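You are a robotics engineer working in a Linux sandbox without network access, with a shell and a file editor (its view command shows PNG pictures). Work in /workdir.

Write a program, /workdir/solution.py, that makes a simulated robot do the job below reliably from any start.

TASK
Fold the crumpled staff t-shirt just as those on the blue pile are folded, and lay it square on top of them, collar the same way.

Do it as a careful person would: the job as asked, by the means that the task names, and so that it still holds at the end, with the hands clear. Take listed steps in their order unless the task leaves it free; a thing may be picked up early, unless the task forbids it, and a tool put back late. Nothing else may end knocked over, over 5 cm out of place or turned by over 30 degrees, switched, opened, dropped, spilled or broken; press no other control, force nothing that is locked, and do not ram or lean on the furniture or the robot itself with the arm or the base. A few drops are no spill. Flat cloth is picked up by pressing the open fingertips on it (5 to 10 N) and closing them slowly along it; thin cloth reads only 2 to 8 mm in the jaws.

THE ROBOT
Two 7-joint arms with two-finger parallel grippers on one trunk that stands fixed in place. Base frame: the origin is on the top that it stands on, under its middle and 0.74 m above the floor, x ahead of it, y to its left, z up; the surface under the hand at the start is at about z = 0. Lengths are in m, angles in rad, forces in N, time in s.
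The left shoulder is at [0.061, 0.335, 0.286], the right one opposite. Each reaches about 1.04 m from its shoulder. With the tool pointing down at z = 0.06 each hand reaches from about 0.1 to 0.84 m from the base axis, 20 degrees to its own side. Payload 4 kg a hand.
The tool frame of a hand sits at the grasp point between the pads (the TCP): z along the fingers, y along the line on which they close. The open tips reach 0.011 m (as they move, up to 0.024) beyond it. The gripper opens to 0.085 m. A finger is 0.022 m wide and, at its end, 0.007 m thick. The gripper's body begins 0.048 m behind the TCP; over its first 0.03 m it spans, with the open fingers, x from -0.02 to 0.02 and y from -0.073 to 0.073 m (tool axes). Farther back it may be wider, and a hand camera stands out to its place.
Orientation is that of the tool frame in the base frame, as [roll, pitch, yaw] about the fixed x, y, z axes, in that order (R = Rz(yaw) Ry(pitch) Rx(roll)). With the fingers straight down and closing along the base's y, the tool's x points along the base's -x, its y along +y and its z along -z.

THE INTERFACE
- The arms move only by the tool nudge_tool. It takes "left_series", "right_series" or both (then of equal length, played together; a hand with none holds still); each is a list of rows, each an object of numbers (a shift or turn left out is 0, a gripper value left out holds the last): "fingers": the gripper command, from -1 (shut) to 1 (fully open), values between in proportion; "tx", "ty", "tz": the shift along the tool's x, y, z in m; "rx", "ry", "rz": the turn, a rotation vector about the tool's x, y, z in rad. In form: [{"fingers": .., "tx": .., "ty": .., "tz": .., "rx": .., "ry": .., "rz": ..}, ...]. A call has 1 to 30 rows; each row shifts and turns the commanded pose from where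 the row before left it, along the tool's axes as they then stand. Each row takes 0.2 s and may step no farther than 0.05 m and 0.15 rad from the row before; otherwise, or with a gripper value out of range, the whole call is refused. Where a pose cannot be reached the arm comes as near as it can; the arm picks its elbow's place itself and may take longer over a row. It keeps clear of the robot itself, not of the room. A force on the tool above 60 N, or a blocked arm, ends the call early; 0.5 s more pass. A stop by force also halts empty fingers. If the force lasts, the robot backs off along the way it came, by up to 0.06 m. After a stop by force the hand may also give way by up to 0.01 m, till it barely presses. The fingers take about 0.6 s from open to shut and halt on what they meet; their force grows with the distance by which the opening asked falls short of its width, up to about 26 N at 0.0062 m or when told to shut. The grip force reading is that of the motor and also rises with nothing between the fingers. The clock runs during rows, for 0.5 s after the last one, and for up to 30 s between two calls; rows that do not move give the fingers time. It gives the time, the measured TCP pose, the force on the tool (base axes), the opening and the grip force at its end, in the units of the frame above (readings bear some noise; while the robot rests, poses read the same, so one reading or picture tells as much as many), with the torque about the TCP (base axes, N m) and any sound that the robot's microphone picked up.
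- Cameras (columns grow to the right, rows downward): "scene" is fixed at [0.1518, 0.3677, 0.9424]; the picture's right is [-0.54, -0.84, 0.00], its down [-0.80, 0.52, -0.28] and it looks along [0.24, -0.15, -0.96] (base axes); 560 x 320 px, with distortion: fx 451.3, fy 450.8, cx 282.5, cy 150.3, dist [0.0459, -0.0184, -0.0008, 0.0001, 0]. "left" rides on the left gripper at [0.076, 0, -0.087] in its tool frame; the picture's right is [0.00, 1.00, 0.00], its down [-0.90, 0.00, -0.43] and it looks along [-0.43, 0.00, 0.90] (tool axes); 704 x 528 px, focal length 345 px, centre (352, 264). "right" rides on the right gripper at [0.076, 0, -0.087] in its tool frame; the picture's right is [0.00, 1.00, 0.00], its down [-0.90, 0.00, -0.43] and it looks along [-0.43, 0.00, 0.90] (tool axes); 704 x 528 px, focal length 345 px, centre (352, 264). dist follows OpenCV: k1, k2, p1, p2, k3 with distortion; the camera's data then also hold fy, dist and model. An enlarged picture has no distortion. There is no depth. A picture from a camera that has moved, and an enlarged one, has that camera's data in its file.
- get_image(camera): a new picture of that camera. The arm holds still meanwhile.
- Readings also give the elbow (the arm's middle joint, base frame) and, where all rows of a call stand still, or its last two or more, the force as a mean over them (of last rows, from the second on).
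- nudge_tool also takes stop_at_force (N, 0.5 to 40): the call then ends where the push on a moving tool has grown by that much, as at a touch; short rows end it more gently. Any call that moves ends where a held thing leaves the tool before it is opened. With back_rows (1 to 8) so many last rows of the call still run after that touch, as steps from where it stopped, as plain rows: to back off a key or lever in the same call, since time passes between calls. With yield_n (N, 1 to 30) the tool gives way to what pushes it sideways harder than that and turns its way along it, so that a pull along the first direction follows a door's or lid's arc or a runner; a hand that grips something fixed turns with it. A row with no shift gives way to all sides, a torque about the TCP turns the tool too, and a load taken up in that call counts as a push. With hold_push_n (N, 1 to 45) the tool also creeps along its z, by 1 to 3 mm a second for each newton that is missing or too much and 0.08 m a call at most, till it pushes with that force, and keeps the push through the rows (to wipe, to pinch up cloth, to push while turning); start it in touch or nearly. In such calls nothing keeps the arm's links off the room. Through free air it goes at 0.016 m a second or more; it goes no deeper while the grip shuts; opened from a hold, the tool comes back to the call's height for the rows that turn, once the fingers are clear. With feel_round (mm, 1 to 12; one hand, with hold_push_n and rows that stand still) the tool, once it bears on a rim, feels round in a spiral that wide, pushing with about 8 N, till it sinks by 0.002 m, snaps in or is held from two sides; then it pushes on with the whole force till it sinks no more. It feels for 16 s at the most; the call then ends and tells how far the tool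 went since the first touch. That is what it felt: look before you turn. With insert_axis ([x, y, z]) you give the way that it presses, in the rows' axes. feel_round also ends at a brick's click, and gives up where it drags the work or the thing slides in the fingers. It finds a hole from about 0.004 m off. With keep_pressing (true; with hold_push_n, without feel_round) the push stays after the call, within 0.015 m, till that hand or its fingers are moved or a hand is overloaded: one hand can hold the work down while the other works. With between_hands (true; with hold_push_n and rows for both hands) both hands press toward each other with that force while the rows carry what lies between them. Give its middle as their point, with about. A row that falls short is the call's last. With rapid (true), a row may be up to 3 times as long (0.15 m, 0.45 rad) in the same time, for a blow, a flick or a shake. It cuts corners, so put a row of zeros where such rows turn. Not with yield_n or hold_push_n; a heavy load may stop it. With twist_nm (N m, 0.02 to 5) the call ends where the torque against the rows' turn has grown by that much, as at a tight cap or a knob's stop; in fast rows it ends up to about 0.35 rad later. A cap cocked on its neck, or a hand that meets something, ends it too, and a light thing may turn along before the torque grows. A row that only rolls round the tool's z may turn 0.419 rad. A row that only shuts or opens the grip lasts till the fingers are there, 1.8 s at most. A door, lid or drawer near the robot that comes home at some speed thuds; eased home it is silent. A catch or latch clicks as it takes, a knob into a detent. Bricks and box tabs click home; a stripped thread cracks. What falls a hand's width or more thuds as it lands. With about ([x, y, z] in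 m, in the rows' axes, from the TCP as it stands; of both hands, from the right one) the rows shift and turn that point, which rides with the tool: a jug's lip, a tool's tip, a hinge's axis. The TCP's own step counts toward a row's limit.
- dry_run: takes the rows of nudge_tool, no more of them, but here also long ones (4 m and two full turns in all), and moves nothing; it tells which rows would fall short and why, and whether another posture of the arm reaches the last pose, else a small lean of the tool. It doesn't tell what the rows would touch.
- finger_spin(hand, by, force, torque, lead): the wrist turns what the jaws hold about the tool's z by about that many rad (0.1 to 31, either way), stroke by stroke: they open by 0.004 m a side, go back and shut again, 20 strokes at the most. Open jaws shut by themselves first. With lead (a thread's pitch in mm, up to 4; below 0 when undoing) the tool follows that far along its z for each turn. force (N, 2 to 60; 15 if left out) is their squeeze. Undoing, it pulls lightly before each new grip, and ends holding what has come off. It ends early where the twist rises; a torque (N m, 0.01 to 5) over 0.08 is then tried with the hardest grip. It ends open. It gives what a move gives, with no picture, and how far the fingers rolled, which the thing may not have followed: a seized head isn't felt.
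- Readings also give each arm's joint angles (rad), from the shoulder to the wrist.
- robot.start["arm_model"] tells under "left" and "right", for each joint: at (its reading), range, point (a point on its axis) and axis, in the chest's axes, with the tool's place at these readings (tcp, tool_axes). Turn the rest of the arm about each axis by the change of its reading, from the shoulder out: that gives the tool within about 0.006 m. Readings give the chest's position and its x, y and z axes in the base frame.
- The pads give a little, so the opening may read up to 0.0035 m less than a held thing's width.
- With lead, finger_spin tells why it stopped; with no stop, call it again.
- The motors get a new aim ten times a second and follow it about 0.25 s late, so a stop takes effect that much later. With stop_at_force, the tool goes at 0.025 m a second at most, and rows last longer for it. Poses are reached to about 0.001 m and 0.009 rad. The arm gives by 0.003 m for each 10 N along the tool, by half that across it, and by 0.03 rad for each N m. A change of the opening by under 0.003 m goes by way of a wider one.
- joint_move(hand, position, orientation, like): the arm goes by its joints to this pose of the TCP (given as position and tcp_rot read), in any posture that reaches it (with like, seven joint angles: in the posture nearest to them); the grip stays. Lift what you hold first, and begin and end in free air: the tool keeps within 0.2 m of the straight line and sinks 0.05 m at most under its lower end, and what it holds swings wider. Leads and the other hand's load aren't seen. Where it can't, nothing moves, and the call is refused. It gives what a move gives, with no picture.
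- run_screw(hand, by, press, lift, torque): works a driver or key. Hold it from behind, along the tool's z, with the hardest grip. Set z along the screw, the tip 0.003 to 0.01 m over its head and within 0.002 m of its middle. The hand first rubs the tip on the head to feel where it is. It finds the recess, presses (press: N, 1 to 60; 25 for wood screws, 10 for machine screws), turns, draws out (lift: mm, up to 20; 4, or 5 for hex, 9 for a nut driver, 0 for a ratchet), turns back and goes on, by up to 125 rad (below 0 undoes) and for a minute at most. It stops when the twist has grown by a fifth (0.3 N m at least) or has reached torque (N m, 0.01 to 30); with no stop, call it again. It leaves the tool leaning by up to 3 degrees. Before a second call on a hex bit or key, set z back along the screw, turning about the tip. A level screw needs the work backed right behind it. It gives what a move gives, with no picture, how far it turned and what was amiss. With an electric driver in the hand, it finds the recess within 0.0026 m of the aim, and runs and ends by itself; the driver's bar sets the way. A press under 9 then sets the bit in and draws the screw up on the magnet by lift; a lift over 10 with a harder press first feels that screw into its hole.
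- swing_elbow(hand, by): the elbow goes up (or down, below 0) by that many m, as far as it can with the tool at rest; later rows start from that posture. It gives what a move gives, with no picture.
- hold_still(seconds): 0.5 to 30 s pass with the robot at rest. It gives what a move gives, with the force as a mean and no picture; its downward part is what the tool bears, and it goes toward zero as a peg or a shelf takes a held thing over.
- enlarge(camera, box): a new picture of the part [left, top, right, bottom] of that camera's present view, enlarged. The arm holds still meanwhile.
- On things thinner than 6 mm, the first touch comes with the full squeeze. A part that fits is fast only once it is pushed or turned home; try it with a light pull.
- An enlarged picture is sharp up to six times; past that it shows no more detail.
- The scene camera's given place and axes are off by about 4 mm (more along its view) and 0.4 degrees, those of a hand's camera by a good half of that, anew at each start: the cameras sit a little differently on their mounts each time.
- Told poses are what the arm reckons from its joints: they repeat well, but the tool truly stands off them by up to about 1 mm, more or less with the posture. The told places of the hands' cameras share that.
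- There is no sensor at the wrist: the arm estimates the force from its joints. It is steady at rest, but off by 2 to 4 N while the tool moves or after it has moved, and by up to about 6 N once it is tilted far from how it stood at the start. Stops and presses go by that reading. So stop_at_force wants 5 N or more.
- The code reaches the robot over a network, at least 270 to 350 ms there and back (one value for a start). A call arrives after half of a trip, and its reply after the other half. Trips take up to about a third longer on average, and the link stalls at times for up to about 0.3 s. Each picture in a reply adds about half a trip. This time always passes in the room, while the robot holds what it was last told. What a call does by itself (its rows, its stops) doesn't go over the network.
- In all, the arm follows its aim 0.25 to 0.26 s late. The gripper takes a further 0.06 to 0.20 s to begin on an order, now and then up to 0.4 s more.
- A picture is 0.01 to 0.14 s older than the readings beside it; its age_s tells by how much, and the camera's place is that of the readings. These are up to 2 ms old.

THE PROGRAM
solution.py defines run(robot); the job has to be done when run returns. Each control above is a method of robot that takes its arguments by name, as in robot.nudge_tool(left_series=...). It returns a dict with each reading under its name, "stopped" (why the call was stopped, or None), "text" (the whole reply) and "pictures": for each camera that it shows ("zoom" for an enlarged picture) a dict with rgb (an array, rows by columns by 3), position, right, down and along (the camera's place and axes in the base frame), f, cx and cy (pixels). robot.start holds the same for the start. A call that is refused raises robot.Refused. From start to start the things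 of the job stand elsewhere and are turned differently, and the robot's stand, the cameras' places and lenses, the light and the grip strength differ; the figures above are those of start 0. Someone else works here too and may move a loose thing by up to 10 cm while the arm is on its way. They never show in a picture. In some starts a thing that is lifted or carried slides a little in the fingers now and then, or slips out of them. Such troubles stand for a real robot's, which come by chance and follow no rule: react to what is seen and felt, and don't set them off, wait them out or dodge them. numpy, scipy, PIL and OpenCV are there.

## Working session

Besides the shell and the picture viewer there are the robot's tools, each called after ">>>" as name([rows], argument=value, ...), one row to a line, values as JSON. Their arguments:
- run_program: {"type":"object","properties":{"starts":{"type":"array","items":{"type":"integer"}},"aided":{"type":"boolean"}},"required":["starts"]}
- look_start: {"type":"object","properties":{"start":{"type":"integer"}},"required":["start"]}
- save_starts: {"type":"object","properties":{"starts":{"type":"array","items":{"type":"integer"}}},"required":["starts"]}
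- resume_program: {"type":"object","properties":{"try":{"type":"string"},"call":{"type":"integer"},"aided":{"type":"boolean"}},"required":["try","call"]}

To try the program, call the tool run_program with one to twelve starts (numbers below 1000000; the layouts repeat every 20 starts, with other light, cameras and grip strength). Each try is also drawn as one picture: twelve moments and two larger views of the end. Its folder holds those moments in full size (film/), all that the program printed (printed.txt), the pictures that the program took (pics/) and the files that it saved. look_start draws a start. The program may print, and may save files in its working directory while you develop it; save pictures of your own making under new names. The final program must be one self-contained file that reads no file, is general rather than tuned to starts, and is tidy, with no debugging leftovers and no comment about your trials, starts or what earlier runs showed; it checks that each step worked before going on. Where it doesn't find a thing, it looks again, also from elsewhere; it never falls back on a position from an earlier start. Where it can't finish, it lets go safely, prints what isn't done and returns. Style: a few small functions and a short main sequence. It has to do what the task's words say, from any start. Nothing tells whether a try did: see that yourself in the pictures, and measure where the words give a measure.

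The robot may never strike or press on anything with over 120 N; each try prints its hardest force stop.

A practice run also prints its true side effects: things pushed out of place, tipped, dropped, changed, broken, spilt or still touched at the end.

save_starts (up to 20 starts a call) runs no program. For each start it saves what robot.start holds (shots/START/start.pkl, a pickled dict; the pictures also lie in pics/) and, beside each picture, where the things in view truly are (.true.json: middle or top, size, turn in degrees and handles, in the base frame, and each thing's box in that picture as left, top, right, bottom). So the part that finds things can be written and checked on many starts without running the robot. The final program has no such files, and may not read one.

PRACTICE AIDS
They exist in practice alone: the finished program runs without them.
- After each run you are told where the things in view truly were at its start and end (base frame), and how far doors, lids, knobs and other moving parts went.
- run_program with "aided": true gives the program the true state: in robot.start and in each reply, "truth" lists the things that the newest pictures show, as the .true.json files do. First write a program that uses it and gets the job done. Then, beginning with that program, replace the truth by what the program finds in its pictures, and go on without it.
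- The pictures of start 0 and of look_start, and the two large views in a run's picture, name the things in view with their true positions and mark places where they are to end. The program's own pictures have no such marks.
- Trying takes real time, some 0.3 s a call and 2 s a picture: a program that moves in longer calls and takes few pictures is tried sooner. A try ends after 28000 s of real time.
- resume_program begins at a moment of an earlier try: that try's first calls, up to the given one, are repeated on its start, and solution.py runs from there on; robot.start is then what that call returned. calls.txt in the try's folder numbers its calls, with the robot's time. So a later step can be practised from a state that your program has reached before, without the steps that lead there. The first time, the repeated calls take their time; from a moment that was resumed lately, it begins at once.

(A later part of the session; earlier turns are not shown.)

View /workdir/dev/o1.png

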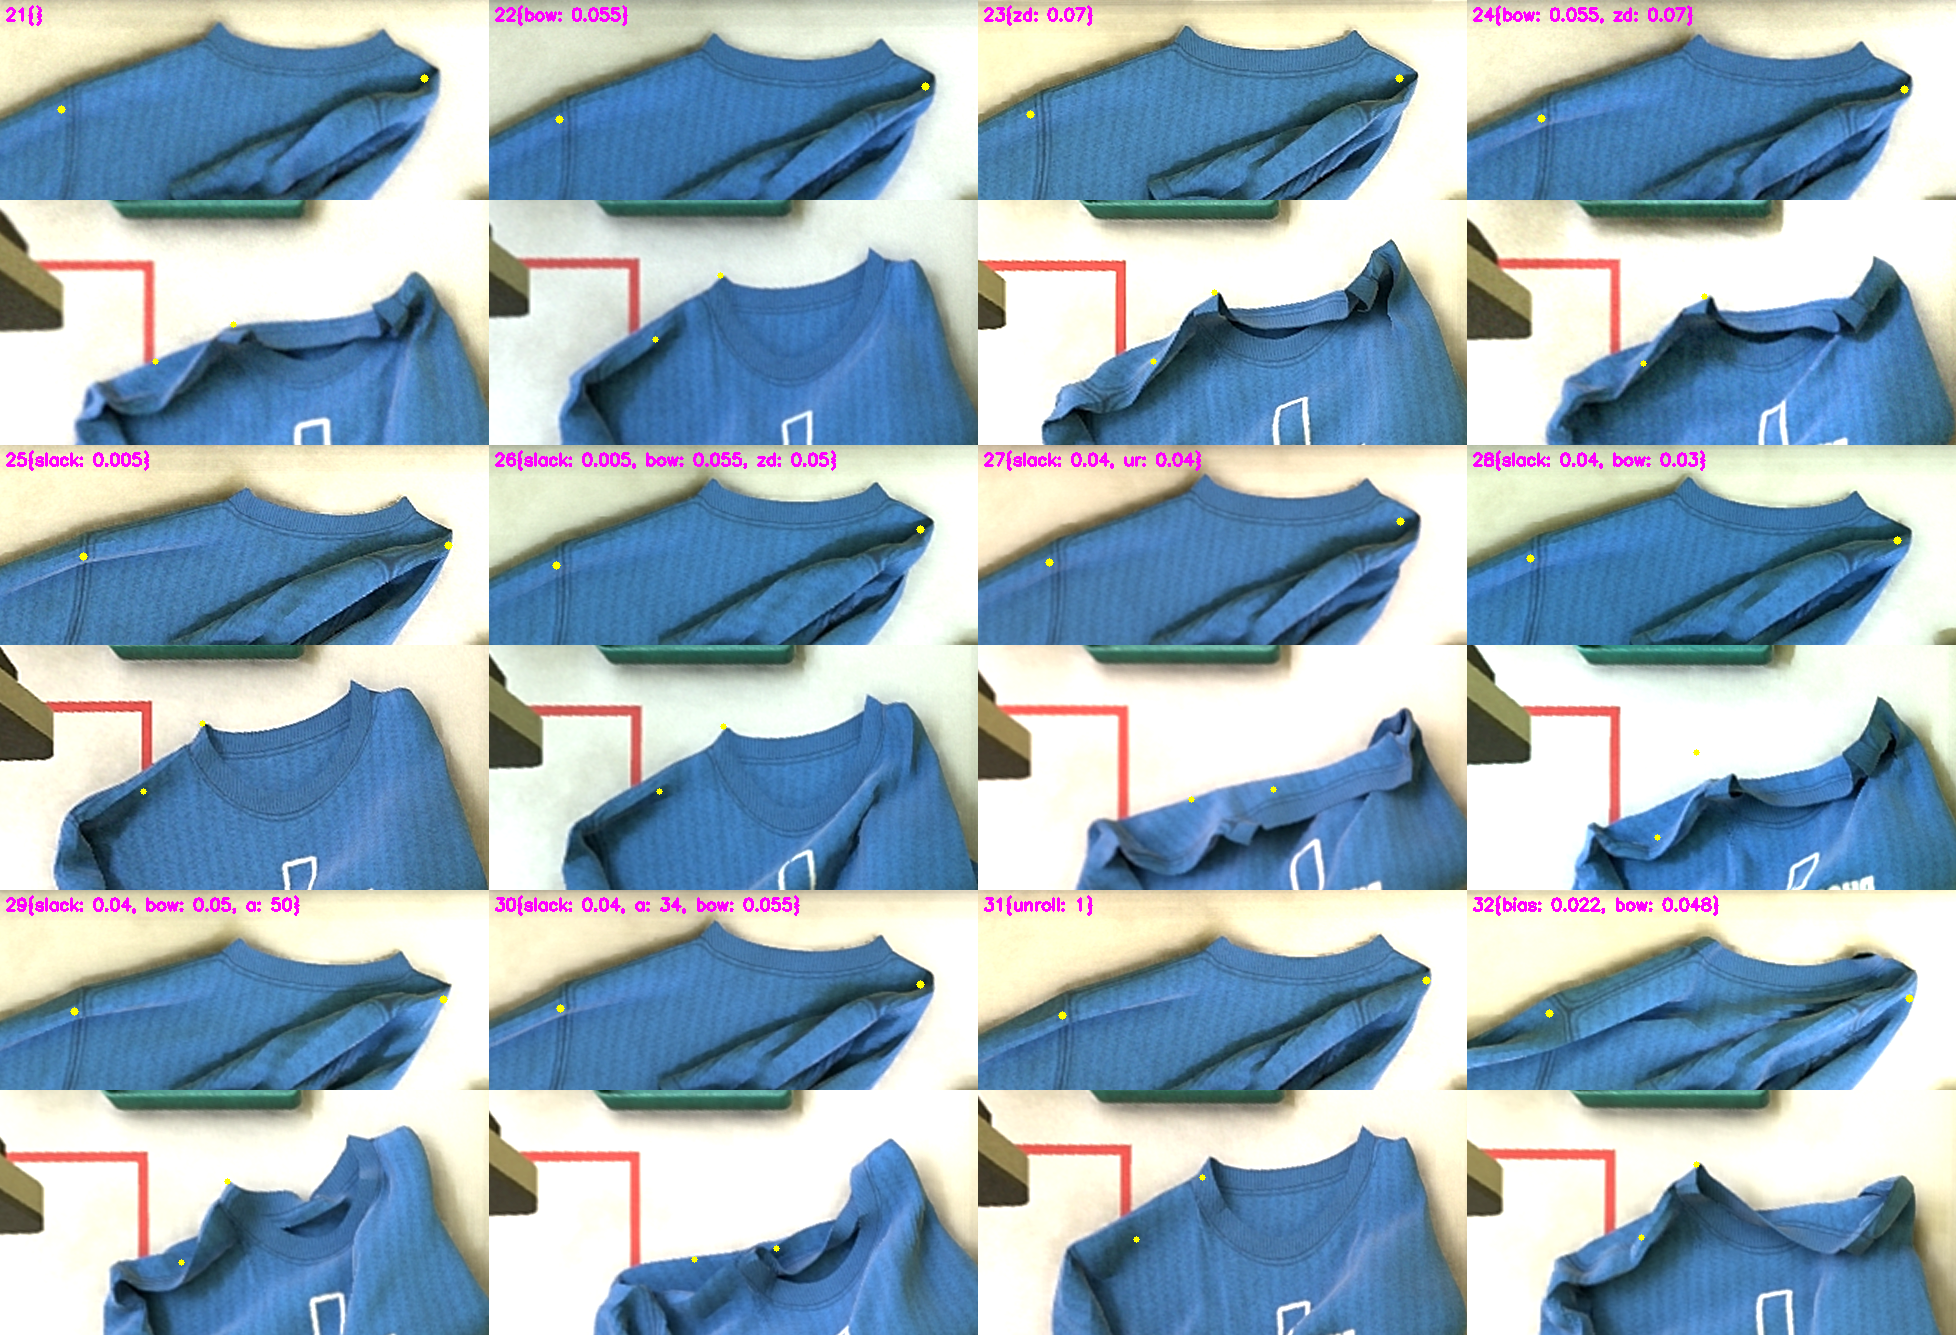

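```bash
cd /workdir/dev; ls; cat final.py
```

```text
all_left.png
all_right.png
all_scene.png
common.py
devtail.py
e1.py
e2.py
e3.py
e4.py
e5.py
final.py
kin.py
ld.py
lib.py
m.py
mk.sh
mkvars.py
mock.py
o.png
o1.png
old
s12.py
s345.py
sh.py
t.py
t2.py
t4.py
tp.py
tv.py
vars.py
vis.py
viz.py
"""Fold the crumpled staff t-shirt like those on the blue pile and lay it square on top of them.

The shirt is pulled round by a shoulder, turned face up, hung from one side and laid down so that
both sides fold under, folded across, drawn onto the pile and pulled square. Lengths are in m;
angles are in degrees, and a heading is an angle about the base's z, counted from its x.
"""
from collections import namedtuple

import cv2
import numpy as np
from scipy import ndimage
from scipy.spatial.transform import Rotation

BOTH = ('left', 'right')
SHOULDER = {'left': np.array([0.061, 0.335, 0.286]), 'right': np.array([0.061, -0.335, 0.286])}
HAND_CAMERA = np.array([0.076, 0, -0.087])
WALLS = np.array([0.645, 0.945])
CELL = 0.002                # step of outlines and of maps of the table
NECK_WIDTH = 0.152          # between the tips of the collar
SIDE_LENGTH = 0.63          # between the grips on shoulder and hem
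STRIP_X, STRIP_Y = 0.32, 0.02   # where the near shoulder of the folded strip is laid
GRIP_MARGIN = 0.025
K = dict(slack=0.015, bias=0.012, bow=0.04, zd=0.056, a=42, s=0.012, short=0.018, gap=0.034, over=0.004, ur=0.05, dr2=0.018, unroll=0)

Pile = namedtuple('Pile', 'origin heading length width top logo pattern')


class Setback(Exception):
    """A step did not work out."""


# Geometry

def way(heading):
    return np.array([np.cos(np.radians(heading)), np.sin(np.radians(heading))])


def heading_of(v):
    return float(np.degrees(np.arctan2(v[1], v[0])))


def turned(heading):
    return np.column_stack([way(heading), way(heading + 90)])


def nearest_turn(heading, to, period=180):
    return (heading - to + period / 2) % period - period / 2 + to


def at_height(point, z):
    return np.array([point[0], point[1], z], float)


def distance(a, b):
    return np.linalg.norm(np.subtract(a, b), axis=-1)


def cross(a, b):
    return a[..., 0] * b[..., 1] - a[..., 1] * b[..., 0]


def on_pile(pile, u, v):
    """The point u from the pile's folded edge toward its collar and v to the left of its middle."""
    return pile.origin + np.stack([u, v], -1) @ turned(pile.heading).T


def tool(camera, tilt=0.0, toward=None):
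    """Fingers down with the camera toward a heading, the tips then tilted toward it or another."""
    axis = at_height(way((camera if toward is None else toward) - 90), 0)
    down = Rotation.from_euler('xz', [180, camera], degrees=True)
    return (Rotation.from_rotvec(np.radians(tilt) * axis) * down).as_matrix()


def upright(hand, point, camera, least=0):
    """The least tilted tool that reaches a point of the table with its camera clear of the walls."""
    tcp = at_height(point, 0.03)
    for tilt in range(least, 55, 2):
        pose = tool(camera, tilt)
        clear = ((tcp + pose @ HAND_CAMERA)[:2] < WALLS - 0.036).all()
        if clear and distance(tcp - 0.31 * pose[:, 2], SHOULDER[hand]) < 0.715:
            return pose
    raise Setback('the place to take hold of is out of reach')


def touch_height(pose):
    """Height of the TCP over a surface that the fingertips touch."""
    return 0.003 - 0.0235 * pose[2, 2] + 0.011 * abs(pose[2, 0])


PARK = ((0.46, -0.08, 0.3), tool(35))
TABLE_VIEWS = [((0.48, 0.32, 0.46), tool(0, 3)), ((0.48, 0.44, 0.44), tool(0, 3)), ((0.44, 0.24, 0.4), tool(0, 12))]


# Pictures

def project(picture, points, z):
    d = np.concatenate([points, np.full(points.shape[:-1] + (1,), z)], -1) - picture['position']
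    flat = np.stack([d @ picture['right'], d @ picture['down']], -1) / np.maximum(d @ picture['along'], 1e-6)[..., None]
    return (flat * picture['f'] + [picture['cx'] - 0.5, picture['cy'] - 0.5]).astype(np.float32)


def to_table(picture, pixels, z):
    flat = (pixels + 0.5 - [picture['cx'], picture['cy']]) / picture['f']
    rays = picture['along'] + flat[:, :1] * picture['right'] + flat[:, 1:] * picture['down']
    return (picture['position'] + rays * (z - picture['position'][2]) / np.minimum(rays[:, 2:], -1e-6))[:, :2]


def grid(origin, heading, us, vs):
    return origin + np.stack(np.meshgrid(us, vs, indexing='ij'), -1) @ turned(heading).T


def square(centre, heading, half):
    ticks = np.arange(-round(half / CELL), round(half / CELL) + 1) * CELL
    return grid(centre, heading, ticks, ticks)


def sample(picture, image, points, z):
    """The values that an image of the picture's size has at points of the plane z."""
    return cv2.remap(image.astype(np.float32), project(picture, points, z), None, cv2.INTER_LINEAR)


def colours(picture):
    """Red, green and blue, each relative to the pale table."""
    rgb = cv2.GaussianBlur(picture['rgb'].astype(np.float32), (0, 0), 0.8) + 1
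    top, low = rgb.max(2), rgb.min(2)
    pale = (top - low < 0.3 * top) & (top > np.median(top)) & (top < 250)
    white = np.median(rgb[pale], axis=0) if pale.sum() > 500 else top.max()
    return np.moveaxis(rgb / white, 2, 0)


def blue_mask(picture):
    r, g, b = colours(picture)
    blue = ((b - r) / (r + g + b + 0.05) > 0.14) & (b - g > 0.25 * (b - r))
    return cv2.morphologyEx(blue.astype(np.uint8), cv2.MORPH_OPEN, np.ones((2, 2), np.uint8))


def contours(mask):
    found = cv2.findContours(mask, cv2.RETR_EXTERNAL, cv2.CHAIN_APPROX_NONE)[0]
    return [c for c in found if cv2.contourArea(c) > 1500]


def cloth_mask(picture):
    """The blue cloth together with what is printed on it."""
    blue = blue_mask(picture)
    return cv2.drawContours(np.zeros_like(blue), contours(blue), -1, 1, -1)


def ink_image(picture):
    """How much print each pixel shows, from 0 to 1."""
    r, _, b = colours(picture)
    cloth = cv2.erode(cloth_mask(picture), np.ones((7, 7), np.uint8)) > 0
    if not cloth.any():
        return np.zeros_like(r)
    plain = np.median((r / b)[cloth])
    return np.clip((r / b - plain - 0.12) / (0.75 - plain), 0, 1) * (cloth & (r > 1.3 * np.median(r[cloth])))


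def ink_map(picture, points, z):
    return cv2.GaussianBlur(sample(picture, ink_image(picture), points, z), (0, 0), 2.0)


def find_logo(picture, z, pattern, centre, half):
    """Place and heading of the chest print near a point, and how well it matches, from 0 to 1."""
    points = square(centre, 0, half)
    ink, size = ink_map(picture, points, z), len(pattern)

    def match(heading):
        turn = cv2.getRotationMatrix2D((size // 2, size // 2), float(heading), 1)
        score = cv2.matchTemplate(ink, cv2.warpAffine(pattern, turn, pattern.shape), cv2.TM_CCORR)
        return score.max(), heading, np.unravel_index(score.argmax(), score.shape)

    rough = max(match(heading) for heading in range(-180, 180, 6))[1]
    score, heading, (i, j) = max(match(rough + d) for d in np.arange(-4, 4.1, 0.5))
    norm = np.linalg.norm(ink[i:i + size, j:j + size]) * np.linalg.norm(pattern) + 1e-6
    return points[i + size // 2, j + size // 2], heading, score / norm


# Outlines

def area(outline):
    return cross(outline, np.roll(outline, -1, 0)).sum() / 2


def outlines(picture, z, without=None):
    """Evenly spaced, anticlockwise outlines of the blue things on the plane z, leaving out a pile."""
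    mask = blue_mask(picture)
    if without:
        box = on_pile(without, np.array([-0.03, -0.03, 1, 1]) * without.length, np.array([-1, 1, 1, -1]) * 0.53 * without.width)
        pixels = np.vstack([project(picture, box, height) for height in (0, without.top)])
        cv2.fillConvexPoly(mask, cv2.convexHull(pixels.clip(-5000, 5000).astype(np.int32)), 0)
    found = []
    for contour in contours(mask):
        line = to_table(picture, ndimage.gaussian_filter1d(contour[:, 0].astype(float), 1.0, axis=0, mode='wrap'), z)
        if np.abs(line).max() < 2:
            line = np.vstack([line, line[:1]])[::1 if area(line) > 0 else -1]
            run = np.r_[0, np.cumsum(distance(line[1:], line[:-1]))]
            found.append(np.column_stack([np.interp(np.arange(0, run[-1], CELL), run, axis) for axis in line.T]))
    return found


def shirt_outline(picture, pile, z=0.008):
    found = outlines(picture, z, pile)
    if not found or max(map(area, found)) < 0.04:
        raise Setback('the shirt is not in view')
    return max(found, key=area)


def turning(outline, span=7):
    back, ahead = outline - np.roll(outline, span, 0), np.roll(outline, -span, 0) - outline
    return np.degrees(np.arctan2(cross(back, ahead), (back * ahead).sum(1)))


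def corners(outline, least=35):
    turn = turning(outline)
    return np.flatnonzero((turn > least) & (turn == ndimage.maximum_filter1d(turn, 15, mode='wrap')))


def inward(outline, k, span=8):
    return way(heading_of(outline[(k + span) % len(outline)] - outline[k - span]) + 90)


def walk(outline, k, sense, reach, sharp=90):
    """The index that lies `reach` from k along an outline, or a sharp corner before that."""
    turn, n = turning(outline, 6), len(outline)
    for step in range(1, n):
        m = (k + sense * step) % n
        if distance(outline[m], outline[k]) >= reach or (step > 12 and turn[m] > max(sharp, turn[(m + sense) % n])):
            break
    return m


def neck_misfit(outline, i, j):
    """How unlike a neckline the outline is between two corners."""
    arc = outline[np.arange(i, i + (j - i) % len(outline) + 1) % len(outline)]
    chord = distance(arc[0], arc[-1])
    if not (0.11 < chord < 0.19 and len(arc) < 110):
        return np.inf
    along = (arc[-1] - arc[0]) / chord
    t, depth = (arc - arc[0]) @ along / chord, cross(along, arc - arc[0])
    bow = np.clip(4 * t * (1 - t), 0, None) ** 0.8
    sag = bow @ depth / (bow @ bow)
    blunt = np.clip(70 - turning(outline)[[i, j]], 0, None) / 20
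    return ((chord - NECK_WIDTH) / 0.015) ** 2 + ((sag - 0.023) / 0.008) ** 2 + np.mean((depth - sag * bow) ** 2) / 0.002 ** 2 + blunt @ blunt


def find_neck(picture, pile):
    """The shirt's outline and the indices of the two tips of its collar."""
    outline = shirt_outline(picture, pile)
    tips = corners(outline)
    misfit, i, j = min(((neck_misfit(outline, i, j), i, j) for i in tips for j in tips), default=(np.inf, 0, 0))
    log('neck', misfit, outline[i], outline[j])
    if misfit > 15:
        raise Setback('the collar is not in view')
    return outline, i, j


# Motion

class Arms:
    """Moves the hands through poses given in the base frame."""

    def __init__(self, robot):
        self.robot, self.place, self.pose = robot, {}, {}
        self.note(robot.start, BOTH)

    def note(self, reply, hands):
        self.reply = reply
        for hand in hands:
            self.place[hand] = np.array(reply[hand + '_position'], float)
            self.pose[hand] = Rotation.from_euler('xyz', reply[hand + '_tcp_rot']).as_matrix()

    def holds(self, hand):
        return 0.0007 < self.reply[hand + '_opening'] < 0.015

    def check_hold(self, hands):
        for hand in hands:
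            if not self.holds(hand):
                raise Setback(f'the shirt slipped out of the {hand} hand')

    def rows(self, hand, steps):
        place, pose, rows = self.place[hand], self.pose[hand], []
        for to, turn, *fingers in steps:
            values = [*pose.T @ (to - place), *Rotation.from_matrix(pose.T @ turn).as_rotvec(), *fingers]
            rows.append(dict(zip(('tx', 'ty', 'tz', 'rx', 'ry', 'rz', 'fingers'), map(float, values))))
            place, pose = to, turn
        return rows

    def play(self, steps, **options):
        for i in range(0, len(next(iter(steps.values()))), 30):
            series = {hand + '_series': self.rows(hand, steps[hand][i:i + 30]) for hand in steps}
            self.note(self.robot.nudge_tool(**series, **options), steps)
            if self.reply['stopped']:
                raise Setback(self.reply['stopped'])

    def move(self, stride=0.045, **routes):
        """Takes each hand, in step with the other, through its (place, pose[, fingers]) waypoints."""
        steps = {hand: [(self.place[hand], self.pose[hand])] for hand in routes}
        for goals in zip(*routes.values()):
            legs = [(np.subtract(goal[0], steps[hand][-1][0]), Rotation.from_matrix(goal[1] @ steps[hand][-1][1].T).as_rotvec())
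                    for hand, goal in zip(routes, goals)]
            n = int(np.ceil(max(max(1, np.linalg.norm(shift) / stride, np.linalg.norm(turn) / 0.14) for shift, turn in legs)))
            for hand, goal, (shift, turn) in zip(routes, goals, legs):
                place, pose = steps[hand][-1][:2]
                steps[hand] += [(place + shift * k / n, Rotation.from_rotvec(turn * k / n).as_matrix() @ pose, *goal[2:]) for k in range(1, n + 1)]
        self.play({hand: steps[hand][1:] for hand in routes})

    def carry(self, pairs, stride=0.045):
        """Moves both hands, with the cloth in them, through pairs of waypoints."""
        left, right = zip(*pairs)
        self.move(stride, left=left, right=right)
        self.check_hold(BOTH)

    def off(self, hand, shift, *fingers):
        """The waypoint that lies `shift` from where a hand is now."""
        return (self.place[hand] + shift, self.pose[hand], *fingers)

    def repose(self, hand, place, pose):
        """Goes to a pose by the joints, ending with the elbow up and the wrist untwisted."""
        wrist = place - 0.31 * pose[:, 2] - SHOULDER[hand]
        like = [float(np.arctan2(wrist[1], wrist[0])) * (-1 if hand == 'left' else 1), 0.3, 0, 1.6, 0, 1.2, 0]
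        orientation = Rotation.from_matrix(pose).as_euler('xyz').tolist()
        self.note(self.robot.joint_move(hand=hand, position=list(place), orientation=orientation, like=like), [hand])

    def picture(self, hand='left'):
        return self.robot.get_image(camera=hand)['pictures'][hand]


def look(arms, views, find, *args):
    """Looks from one view after another until `find` makes out what it is after."""
    for place, pose in views:
        routes = {'left': [arms.off('left', [0, 0, 0.06 * (arms.place['left'][2] < 0.25)]), (place, pose, 1)]}
        if distance(arms.place['right'], PARK[0]) > 0.02:
            routes['right'] = [arms.off('right', [0, 0, 0.06]), PARK]
        arms.move(**routes)
        arms.seen = arms.picture()
        try:
            return find(arms.seen, *args)
        except Setback as setback:
            trouble = setback
    raise trouble


def has_moved(before, now, point, z):
    """Whether the cloth round a point lies otherwise in one picture than in another."""
    points = square(point, 0, 0.06)
    clear = [sample(p, colours(p).max(0) > 0.25, points, z) > 0.99 for p in (before, now)]
    cloth = [sample(p, cloth_mask(p), points, z)[clear[0] & clear[1]] > 0.5 for p in (before, now)]
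    log('moved', len(cloth[0]), np.mean(cloth[0] != cloth[1]))
    return len(cloth[0]) > 500 and np.mean(cloth[0] != cloth[1]) > 0.9


def pinch(arms, floor=0.0, **grips):
    """Pinches up the cloth at each hand's (point, pose, way further in); an empty hand tries further in."""
< truncated lines 387-427 >
...the pile is not in view')
    boxes = [(outline.min(0) + outline.max(0)) / 2 for outline in found]
    return max(boxes, key=lambda centre: ink_map(picture, square(centre, 0, 0.1), 0.04).sum())


def measure_pile(picture, other, centre):
    """Height, edges and print of the pile, from two pictures taken over it."""
    points = square(centre, 0, 0.14)
    low, high = (middle_of_ink(picture, points, z) - middle_of_ink(other, points, z) for z in (0.02, 0.06))
    top = 0.02 + 0.04 * (low @ (low - high)) / ((low - high) @ (low - high))
    outline = min(outlines(picture, top), key=lambda line: distance(line.mean(0), centre))
    middle, size, heading = cv2.minAreaRect(outline.astype(np.float32))
    heading += 90 * (size[1] > size[0])
    local = (outline - middle) @ turned(heading)
    end = max(size) / 2 - 0.01
    if np.ptp(local[local[:, 0] > end, 1]) > np.ptp(local[local[:, 0] < -end, 1]):
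        heading += 180
    heading = nearest_turn(heading, 0, 360)
    log('pile', top, middle, size, heading)
    if not (0.01 < top < 0.15 and area(outline) > 0.85 * size[0] * size[1]):
        raise Setback('the pile is not clearly in view')
    logo = middle_of_ink(picture, points, top)
    pattern = ink_map(picture, square(logo, heading, 0.1), top)
    return Pile(middle - way(heading) * max(size) / 2, heading, max(size), min(size), top, logo, pattern)


def find_pile_again(picture, pile):
    logo, heading, match = find_logo(picture, pile.top, pile.pattern, pile.logo, 0.24)
    log('again', logo, heading, match)
    if match < 0.8:
        raise Setback('the pile is not in view')
    return pile._replace(origin=logo + turned(heading - pile.heading) @ (pile.origin - pile.logo), heading=heading, logo=logo)


def pile_views(pile):
    return views_over(on_pile(pile, pile.length / 2, 0))


def survey_pile(arms):
    arms.repose('right', *PARK)
    arms.repose('left', *TABLE_VIEWS[1])
    centre = look(arms, TABLE_VIEWS[1::-1], spot_pile)
    log('spot', centre)
    over, beside = views_over(centre)
    other = look(arms, [beside], dict)
    return look(arms, [over], measure_pile, other, centre)


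# The steps of the job

def bring_round(arms, pile):
    """Draws the shirt by its far shoulder until the collar lies where both hands reach it."""
    arms.repose('left', *TABLE_VIEWS[1])
    outline, i, j = look(arms, TABLE_VIEWS[1:] + TABLE_VIEWS[:1], find_neck, pile)
    heading = heading_of(outline[i] - outline[j]) + 26
    point = outline[walk(outline, i, -1, 0.07, 45)] + turned(heading) @ [-0.022, -0.008]
    pose, end = upright('left', point, heading, 16), upright('left', (0.55, 0), heading - 50, 10)
    pinch(arms, left=(point, pose, -way(heading)))
    arms.move(0.035, left=[(at_height(point - 0.012, 0.08), pose), ((0.55, 0.05, 0.06), end), ((0.55, 0.03, touch_height(end) + 0.006), end)])
    arms.check_hold(['left'])
    arms.move(left=[arms.off('left', 0, -0.2)])


def turn_over(arms, pile):
    """Lifts the shirt by its shoulders and lays it down face up; returns where the near collar tip should lie."""
    outline, i, j = look(arms, TABLE_VIEWS, find_neck, pile)
    k = walk(outline, j, 1, 0.16, 80)
    left, left_heading = outline[k] + 0.012 * inward(outline, k), heading_of(-inward(outline, k, 12))
    right_heading = heading_of(outline[j] - outline[i]) - 115
    right = outline[i] + turned(right_heading) @ [-K['dr2'], -K['ur']]
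    pinch(arms, left=(left, upright('left', left, left_heading), -way(left_heading)),
          right=(right, upright('right', right, right_heading), -way(right_heading)))
    span = distance(left, right) - K['slack']

    def pair(point, heading, z, left_tilt, right_tilt, rise=0.015):
        return (at_height(point + span * way(heading + 90), z), tool(heading, left_tilt)), (at_height(point, z + rise), tool(heading, right_tilt))

    arms.carry([pair(right - [0.02, 0], 5, 0.12, 15, 15, 0.005), pair((0.52, 0.15), 15, 0.4, 25, 45),
                pair((0.55, 0.25), 25, 0.69, 40, 85), pair((0.58, 0.35), 42, 0.7, 38, 90)])
    arms.carry([pair((0.58, 0.35), 45, 0.66, 32, 88), pair((0.55, 0.14), 58, 0.42, 15, 75), pair((0.575, 0.26), 58, 0.25, -5, 65, 0.01),
                pair((0.574, 0.17), 66, 0.15, 12, 65, 0.01), pair((0.573, 0.085), 74, 0.06, 36, 65, 0), pair((0.572, 0.065), 74, 0.04, 40, 65, 0.01)], 0.04)
    tip = arms.place['left'][:2] + 0.155 * way(-42)
    back = at_height(-0.03 * way(72), 0.01)
    arms.move(**{hand: [arms.off(hand, 0, -0.1), arms.off(hand, back, -0.1), (arms.place[hand] + back + [0, 0, 0.09], pose)]
                 for hand, pose in (('left', tool(40, 10)), ('right', tool(60, 40)))})
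    return tip


def find_tip(picture, pile, expected):
    """The outline of the shirt lying face up and the index of its near collar tip, or None if that is rolled in."""
    outline = shirt_outline(picture, pile)
    match = find_logo(picture, 0.012, pile.pattern, outline.mean(0), 0.25)
    log('logo', match)
    if match[2] < 0.5:
        raise Setback('the front of the shirt is not in view')
    tips = [k for k in corners(outline, 50) if distance(outline[k], expected) < 0.055]
    log('tips', expected, [(outline[k], turning(outline)[k]) for k in tips])
    return outline, min(tips, key=lambda k: distance(outline[k], expected), default=None)


def unroll_collar(arms, outline, expected):
    """Lifts the chest until the collar falls open; returns where its near tip should then lie."""
    edge = outline[distance(outline, expected).argmin()]
    point = edge + 0.06 * way(80) - 0.015 * way(-10)
    arms.repose('right', *PARK)
    pinch(arms, right=(point, tool(70), way(80)))
    arms.move(0.03, right=[(at_height(point - 0.02 * way(80), 0.15), tool(70)), (at_height(point - 0.01 * way(80), 0.1), tool(70)), (at_height(point + 0.03 * way(80), 0.035), tool(70))])
    arms.move(right=[arms.off('right', 0, -0.4), arms.off('right', [0, 0, 0.03], -0.4)])
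    return edge


def fold_sides(arms, pile, expected):
    """Hangs the shirt from its near fold line and lays it down so that both sides fold under."""
    outline, tip = look(arms, TABLE_VIEWS, find_tip, pile, expected)
    if tip is None or K['unroll']:
        expected = unroll_collar(arms, outline, expected)
        outline, tip = look(arms, TABLE_VIEWS, find_tip, pile, expected)
    if tip is None:
        tip = distance(outline, expected).argmin()
    seam = outline[walk(outline, tip, -1, 0.072)]
    down = heading_of(way(heading_of(seam - outline[tip]) - 68) + way(75))
    k = walk(outline, np.argmax(outline @ way(115)), -1, 0.095)
    shoulder, hem = seam + 0.02 * way(down), outline[k] + 0.022 * inward(outline, k)
    log('s3', outline[tip], shoulder, down, hem)
    if hem[0] > 0.57 or hem[1] - shoulder[1] < 0.2:
        raise Setback('the hem is not in view')
    arms.repose('right', *PARK)
    pinch(arms, left=(hem, tool(nearest_turn(heading_of(inward(outline, k, 12)), 60)), inward(outline, k)),
          right=(shoulder, tool(nearest_turn(down, 70)), way(down)))

    def pair(left, right, left_tilt, right_tilt, toward, span=SIDE_LENGTH):
        return ((left[0], STRIP_Y + span, left[1]), tool(90, left_tilt, 0)), ((right[0], STRIP_Y, right[1]), tool(90, right_tilt, toward))

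    arms.carry([[arms.off(hand, [0, 0, 0.06]) for hand in BOTH], pair((0.42, 0.3), (0.42, 0.3), 15, 20, 40, 0.55), pair((0.42, 0.57), (0.42, 0.57), 32, 45, 40)])
    x, h, w = STRIP_X, STRIP_X + K['bias'], pile.width + 0.004
    arms.carry([pair((h + 0.045, w + 0.24), (x + 0.065, w + 0.26), 28, 40, 40), pair((h + 0.27, w), (x + 0.29, w + 0.02), 35, 35, 20),
                pair((h + 0.02, 0.075), (x + 0.02, 0.055), 25, 25, 0), pair((h, 0.065), (x, 0.045), 25, 25, 0)], 0.035)
    arms.move(**{hand: [arms.off(hand, 0, -0.4), arms.off(hand, [-0.02, 0, 0.03], -0.4)] for hand in BOTH})


def find_fold_line(picture, pile):
    """The two ends of the line along which the strip is to be folded across."""
    outline = shirt_outline(picture, pile, 0.012)
    y = outline[:, 1].min() + pile.length + K['s']
    across = outline[abs(outline[:, 1] - y) < 0.03, 0]
    log('strip', y, across.min(), across.max(), find_logo(picture, 0.015, pile.pattern, np.array([across.mean(), y - 0.15]), 0.2))
    if len(across) == 0 or abs(np.ptp(across) - pile.width) > 0.05:
        raise Setback('the sides are not folded under')
    return np.array([across.min(), y]), np.array([across.max(), y])


def fold_onto_pile(arms, pile):
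    """Lifts the strip at its fold line so that the hem folds under, and draws it onto the pile."""
    near, far = look(arms, TABLE_VIEWS, find_fold_line, pile)
    (x, y), far = near + [GRIP_MARGIN, 0], far - [GRIP_MARGIN, 0]
    span, tilt = far[0] - x, 20 + 400 * max(0, far[0] - 0.56)
    arms.repose('right', *PARK)
    arms.repose('left', (0.48, 0.4, 0.35), tool(0, 10))
    pinch(arms, 0.004, left=(far, tool(0, tilt), way(180)), right=(np.array([x, y]), upright('right', (x, y), 30, 10), way(0)))

    def pair(point, heading, z):
        left = tool(heading, tilt + 3 - min(heading, 40) / 4, heading - np.interp(point[1], [0.1, 0.4], [30, 0]))
        right = tool(max(heading, 15), np.interp(point[1], [0.28, 0.4, 0.56], [15, 22, 50]), min(75 + 0.6 * heading, 92))
        return (at_height(point + span * way(heading), z), left), (at_height(point, z), right)

    arms.carry([pair((x, y - 0.03), 0, 0.07), pair((x, y - 0.16), 0, 0.225), pair((x, y - 0.25), 0, 0.225)], 0.035)
    arms.carry([pair((x, 0.28), 0, 0.225), pair((x, 0.38), 0, 0.225), pair((x, 0.55), 0, 0.085)], 0.035)
    arms.carry([pair((x - 0.06, 0.55), 12, 0.085), pair((0.228, 0.55), 36, 0.085), pair((0.225, 0.55), K['a'], 0.085)], 0.025)
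    arms.move(right=[arms.off('right', 0, -0.4), arms.off('right', [0, 0, 0.02] - 0.05 * arms.pose['right'][:, 2], -0.3),
                     ((0.35, 0.42, 0.15), tool(60, 35, 90), 1), ((0.44, 0.2, 0.3), tool(50, 20)), PARK])
    start, goal = arms.place['left'][:2], on_pile(pile, K['short'], pile.width / 2 - K['gap'])
    bow = K['bow'] * way(heading_of(goal - start) - 90)
    arms.move(0.025, left=[(at_height(start + f * (goal - start) + 4 * f * (1 - f) * bow, pile.top + K['zd']), tool(K['a'] + (90 - K['a']) * f, 15 + 31 * f * f, K['a'] + (100 - K['a']) * f))
                           for f in np.linspace(0, 1, 8)[1:]])
    arms.check_hold(['left'])
    arms.move(left=[arms.off('left', 0, -0.5), arms.off('left', [0, 0, 0.02] - 0.05 * arms.pose['left'][:, 2], -0.3),
                    (at_height(on_pile(pile, 0.09, 0), pile.top + 0.18), tool(90, 15), 1)])


def folded_edge(picture, pile, v):
    """How far inside the pile's folded edge that of the shirt on top of it lies, at v from the middle."""
    us, z = np.arange(-0.06, 0.085, 0.001), pile.top + 0.01
    points = grid(pile.origin, pile.heading, us, v + np.arange(-0.03, 0.03, 0.001))
    depth = np.cumsum(sample(picture, cloth_mask(picture), points, z) > 0.5, 0)
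    outer = us[np.argmax(depth > 0, 0)].mean()
    plain = (depth > 4) & (sample(picture, ndimage.maximum_filter(ink_image(picture), 9), points, z) < 0.1)
    step = ndimage.gaussian_filter(np.log(sample(picture, picture['rgb'][..., 1:].sum(2), points, z) + 10), (0.8, 2), order=(1, 0)) * plain
    step = np.clip(step - ndimage.median_filter(step, (15, 1)), -0.01, 0.02)
    rows, columns = np.indices(step.shape)
    lines = np.max([ndimage.map_coordinates(step, [rows + slope * (columns - columns.mean()), columns], order=1).mean(1) for slope in np.arange(-0.35, 0.15, 0.02)], 0)
    sharp = np.flatnonzero((lines > 0.009) & (lines == ndimage.maximum_filter1d(lines, 9)))
    log('edge', v, outer, us[sharp], lines[sharp], lines.max())
    return us[sharp[0]] if len(sharp) and outer > -0.008 else outer


def ridge(picture, pile):
    """How strongly the top of the pile is streaked from its far folded corner to its near shoulder."""
    points, z = grid(pile.origin, pile.heading, np.arange(0.04, 0.25, CELL), np.arange(-0.11, 0.11, CELL)), pile.top + 0.02
    plain = sample(picture, ndimage.maximum_filter(ink_image(picture), 9), points, z) < 0.03
    light = np.log(sample(picture, colours(picture)[2], points, z) + 0.02)
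    du, dv = np.gradient(ndimage.gaussian_filter(light * plain, 1.5) / (ndimage.gaussian_filter(plain * 1.0, 1.5) + 1e-4))
    return 1e4 * np.mean((du * dv)[ndimage.minimum_filter(plain, 5)])


def measure_top(picture, pile):
    """The near folded corner of the shirt on the pile (u, v), its overhang and its ridge."""
    outline = min(outlines(picture, pile.top + 0.01), key=lambda line: distance(line.mean(0), pile.logo))
    u, v = ((outline - pile.origin) @ turned(pile.heading)).T
    near, far = folded_edge(picture, pile, 0.05 - pile.width / 2), folded_edge(picture, pile, pile.width / 2 - 0.05)
    side = v[(u > near + 0.01) & (u < near + 0.05)].min()
    overhang = max(-u.min(), u.max() - pile.length, abs(v).max() - pile.width / 2)
    logo = find_logo(picture, pile.top + 0.02, pile.pattern, pile.logo, 0.2)
    log('top', near, far, side + pile.width / 2, 'over', -u.min(), u.max() - pile.length, -v.min() - pile.width / 2, v.max() - pile.width / 2, 'ridge', ridge(picture, pile), logo[0] - pile.logo, logo[1:])
    return near, far, side, overhang, ridge(picture, pile)


def square_up(arms, pile):
    """Pulls the near folded corner into line, which draws out the ridge left by the move."""
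    near, far, side, overhang, streaks = look(arms, pile_views(pile), measure_top, pile)
    for n in range(2):
        if n and near < 0.012:
            break
        pose, pull = tool(90, 15, 135), np.clip(near - far + K['over'], 0.01, 0.06)
        pinch(arms, pile.top + 0.006, left=(on_pile(pile, near + 0.028, side + 0.028), pose, way(pile.heading + 45)))
        arms.move(0.01, left=[arms.off('left', [0, 0, 0.012]), arms.off('left', at_height(turned(pile.heading) @ [-pull, -0.004], 0.012))])
        arms.move(left=[arms.off('left', 0, -0.5), arms.off('left', [0, 0, 0.04], -0.4)])
        near, far, side, overhang, streaks = look(arms, pile_views(pile), measure_top, pile)


def persist(arms, step, *args):
    """Does a step, and after a setback lets go and does it again from a new look."""
    for _ in range(3):
        try:
            return step(arms, *args)
        except (Setback, arms.robot.Refused) as setback:
            trouble = f"{step.__name__.replace('_', ' ')}: {setback}"
            log('SETBACK', trouble)
            let_go(arms)
    raise Setback(trouble)


def run(robot):
    arms = Arms(robot)
    try:
        pile = persist(arms, survey_pile)
        persist(arms, bring_round, pile)
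        tip = persist(arms, turn_over, pile)
        persist(arms, fold_sides, pile, tip)
        pile = persist(arms, look, pile_views(pile), find_pile_again, pile)
        persist(arms, fold_onto_pile, pile)
        persist(arms, square_up, pile)
    except Setback as setback:
        print(f'Not done: the shirt does not lie neatly folded on the pile ({setback}).')
```

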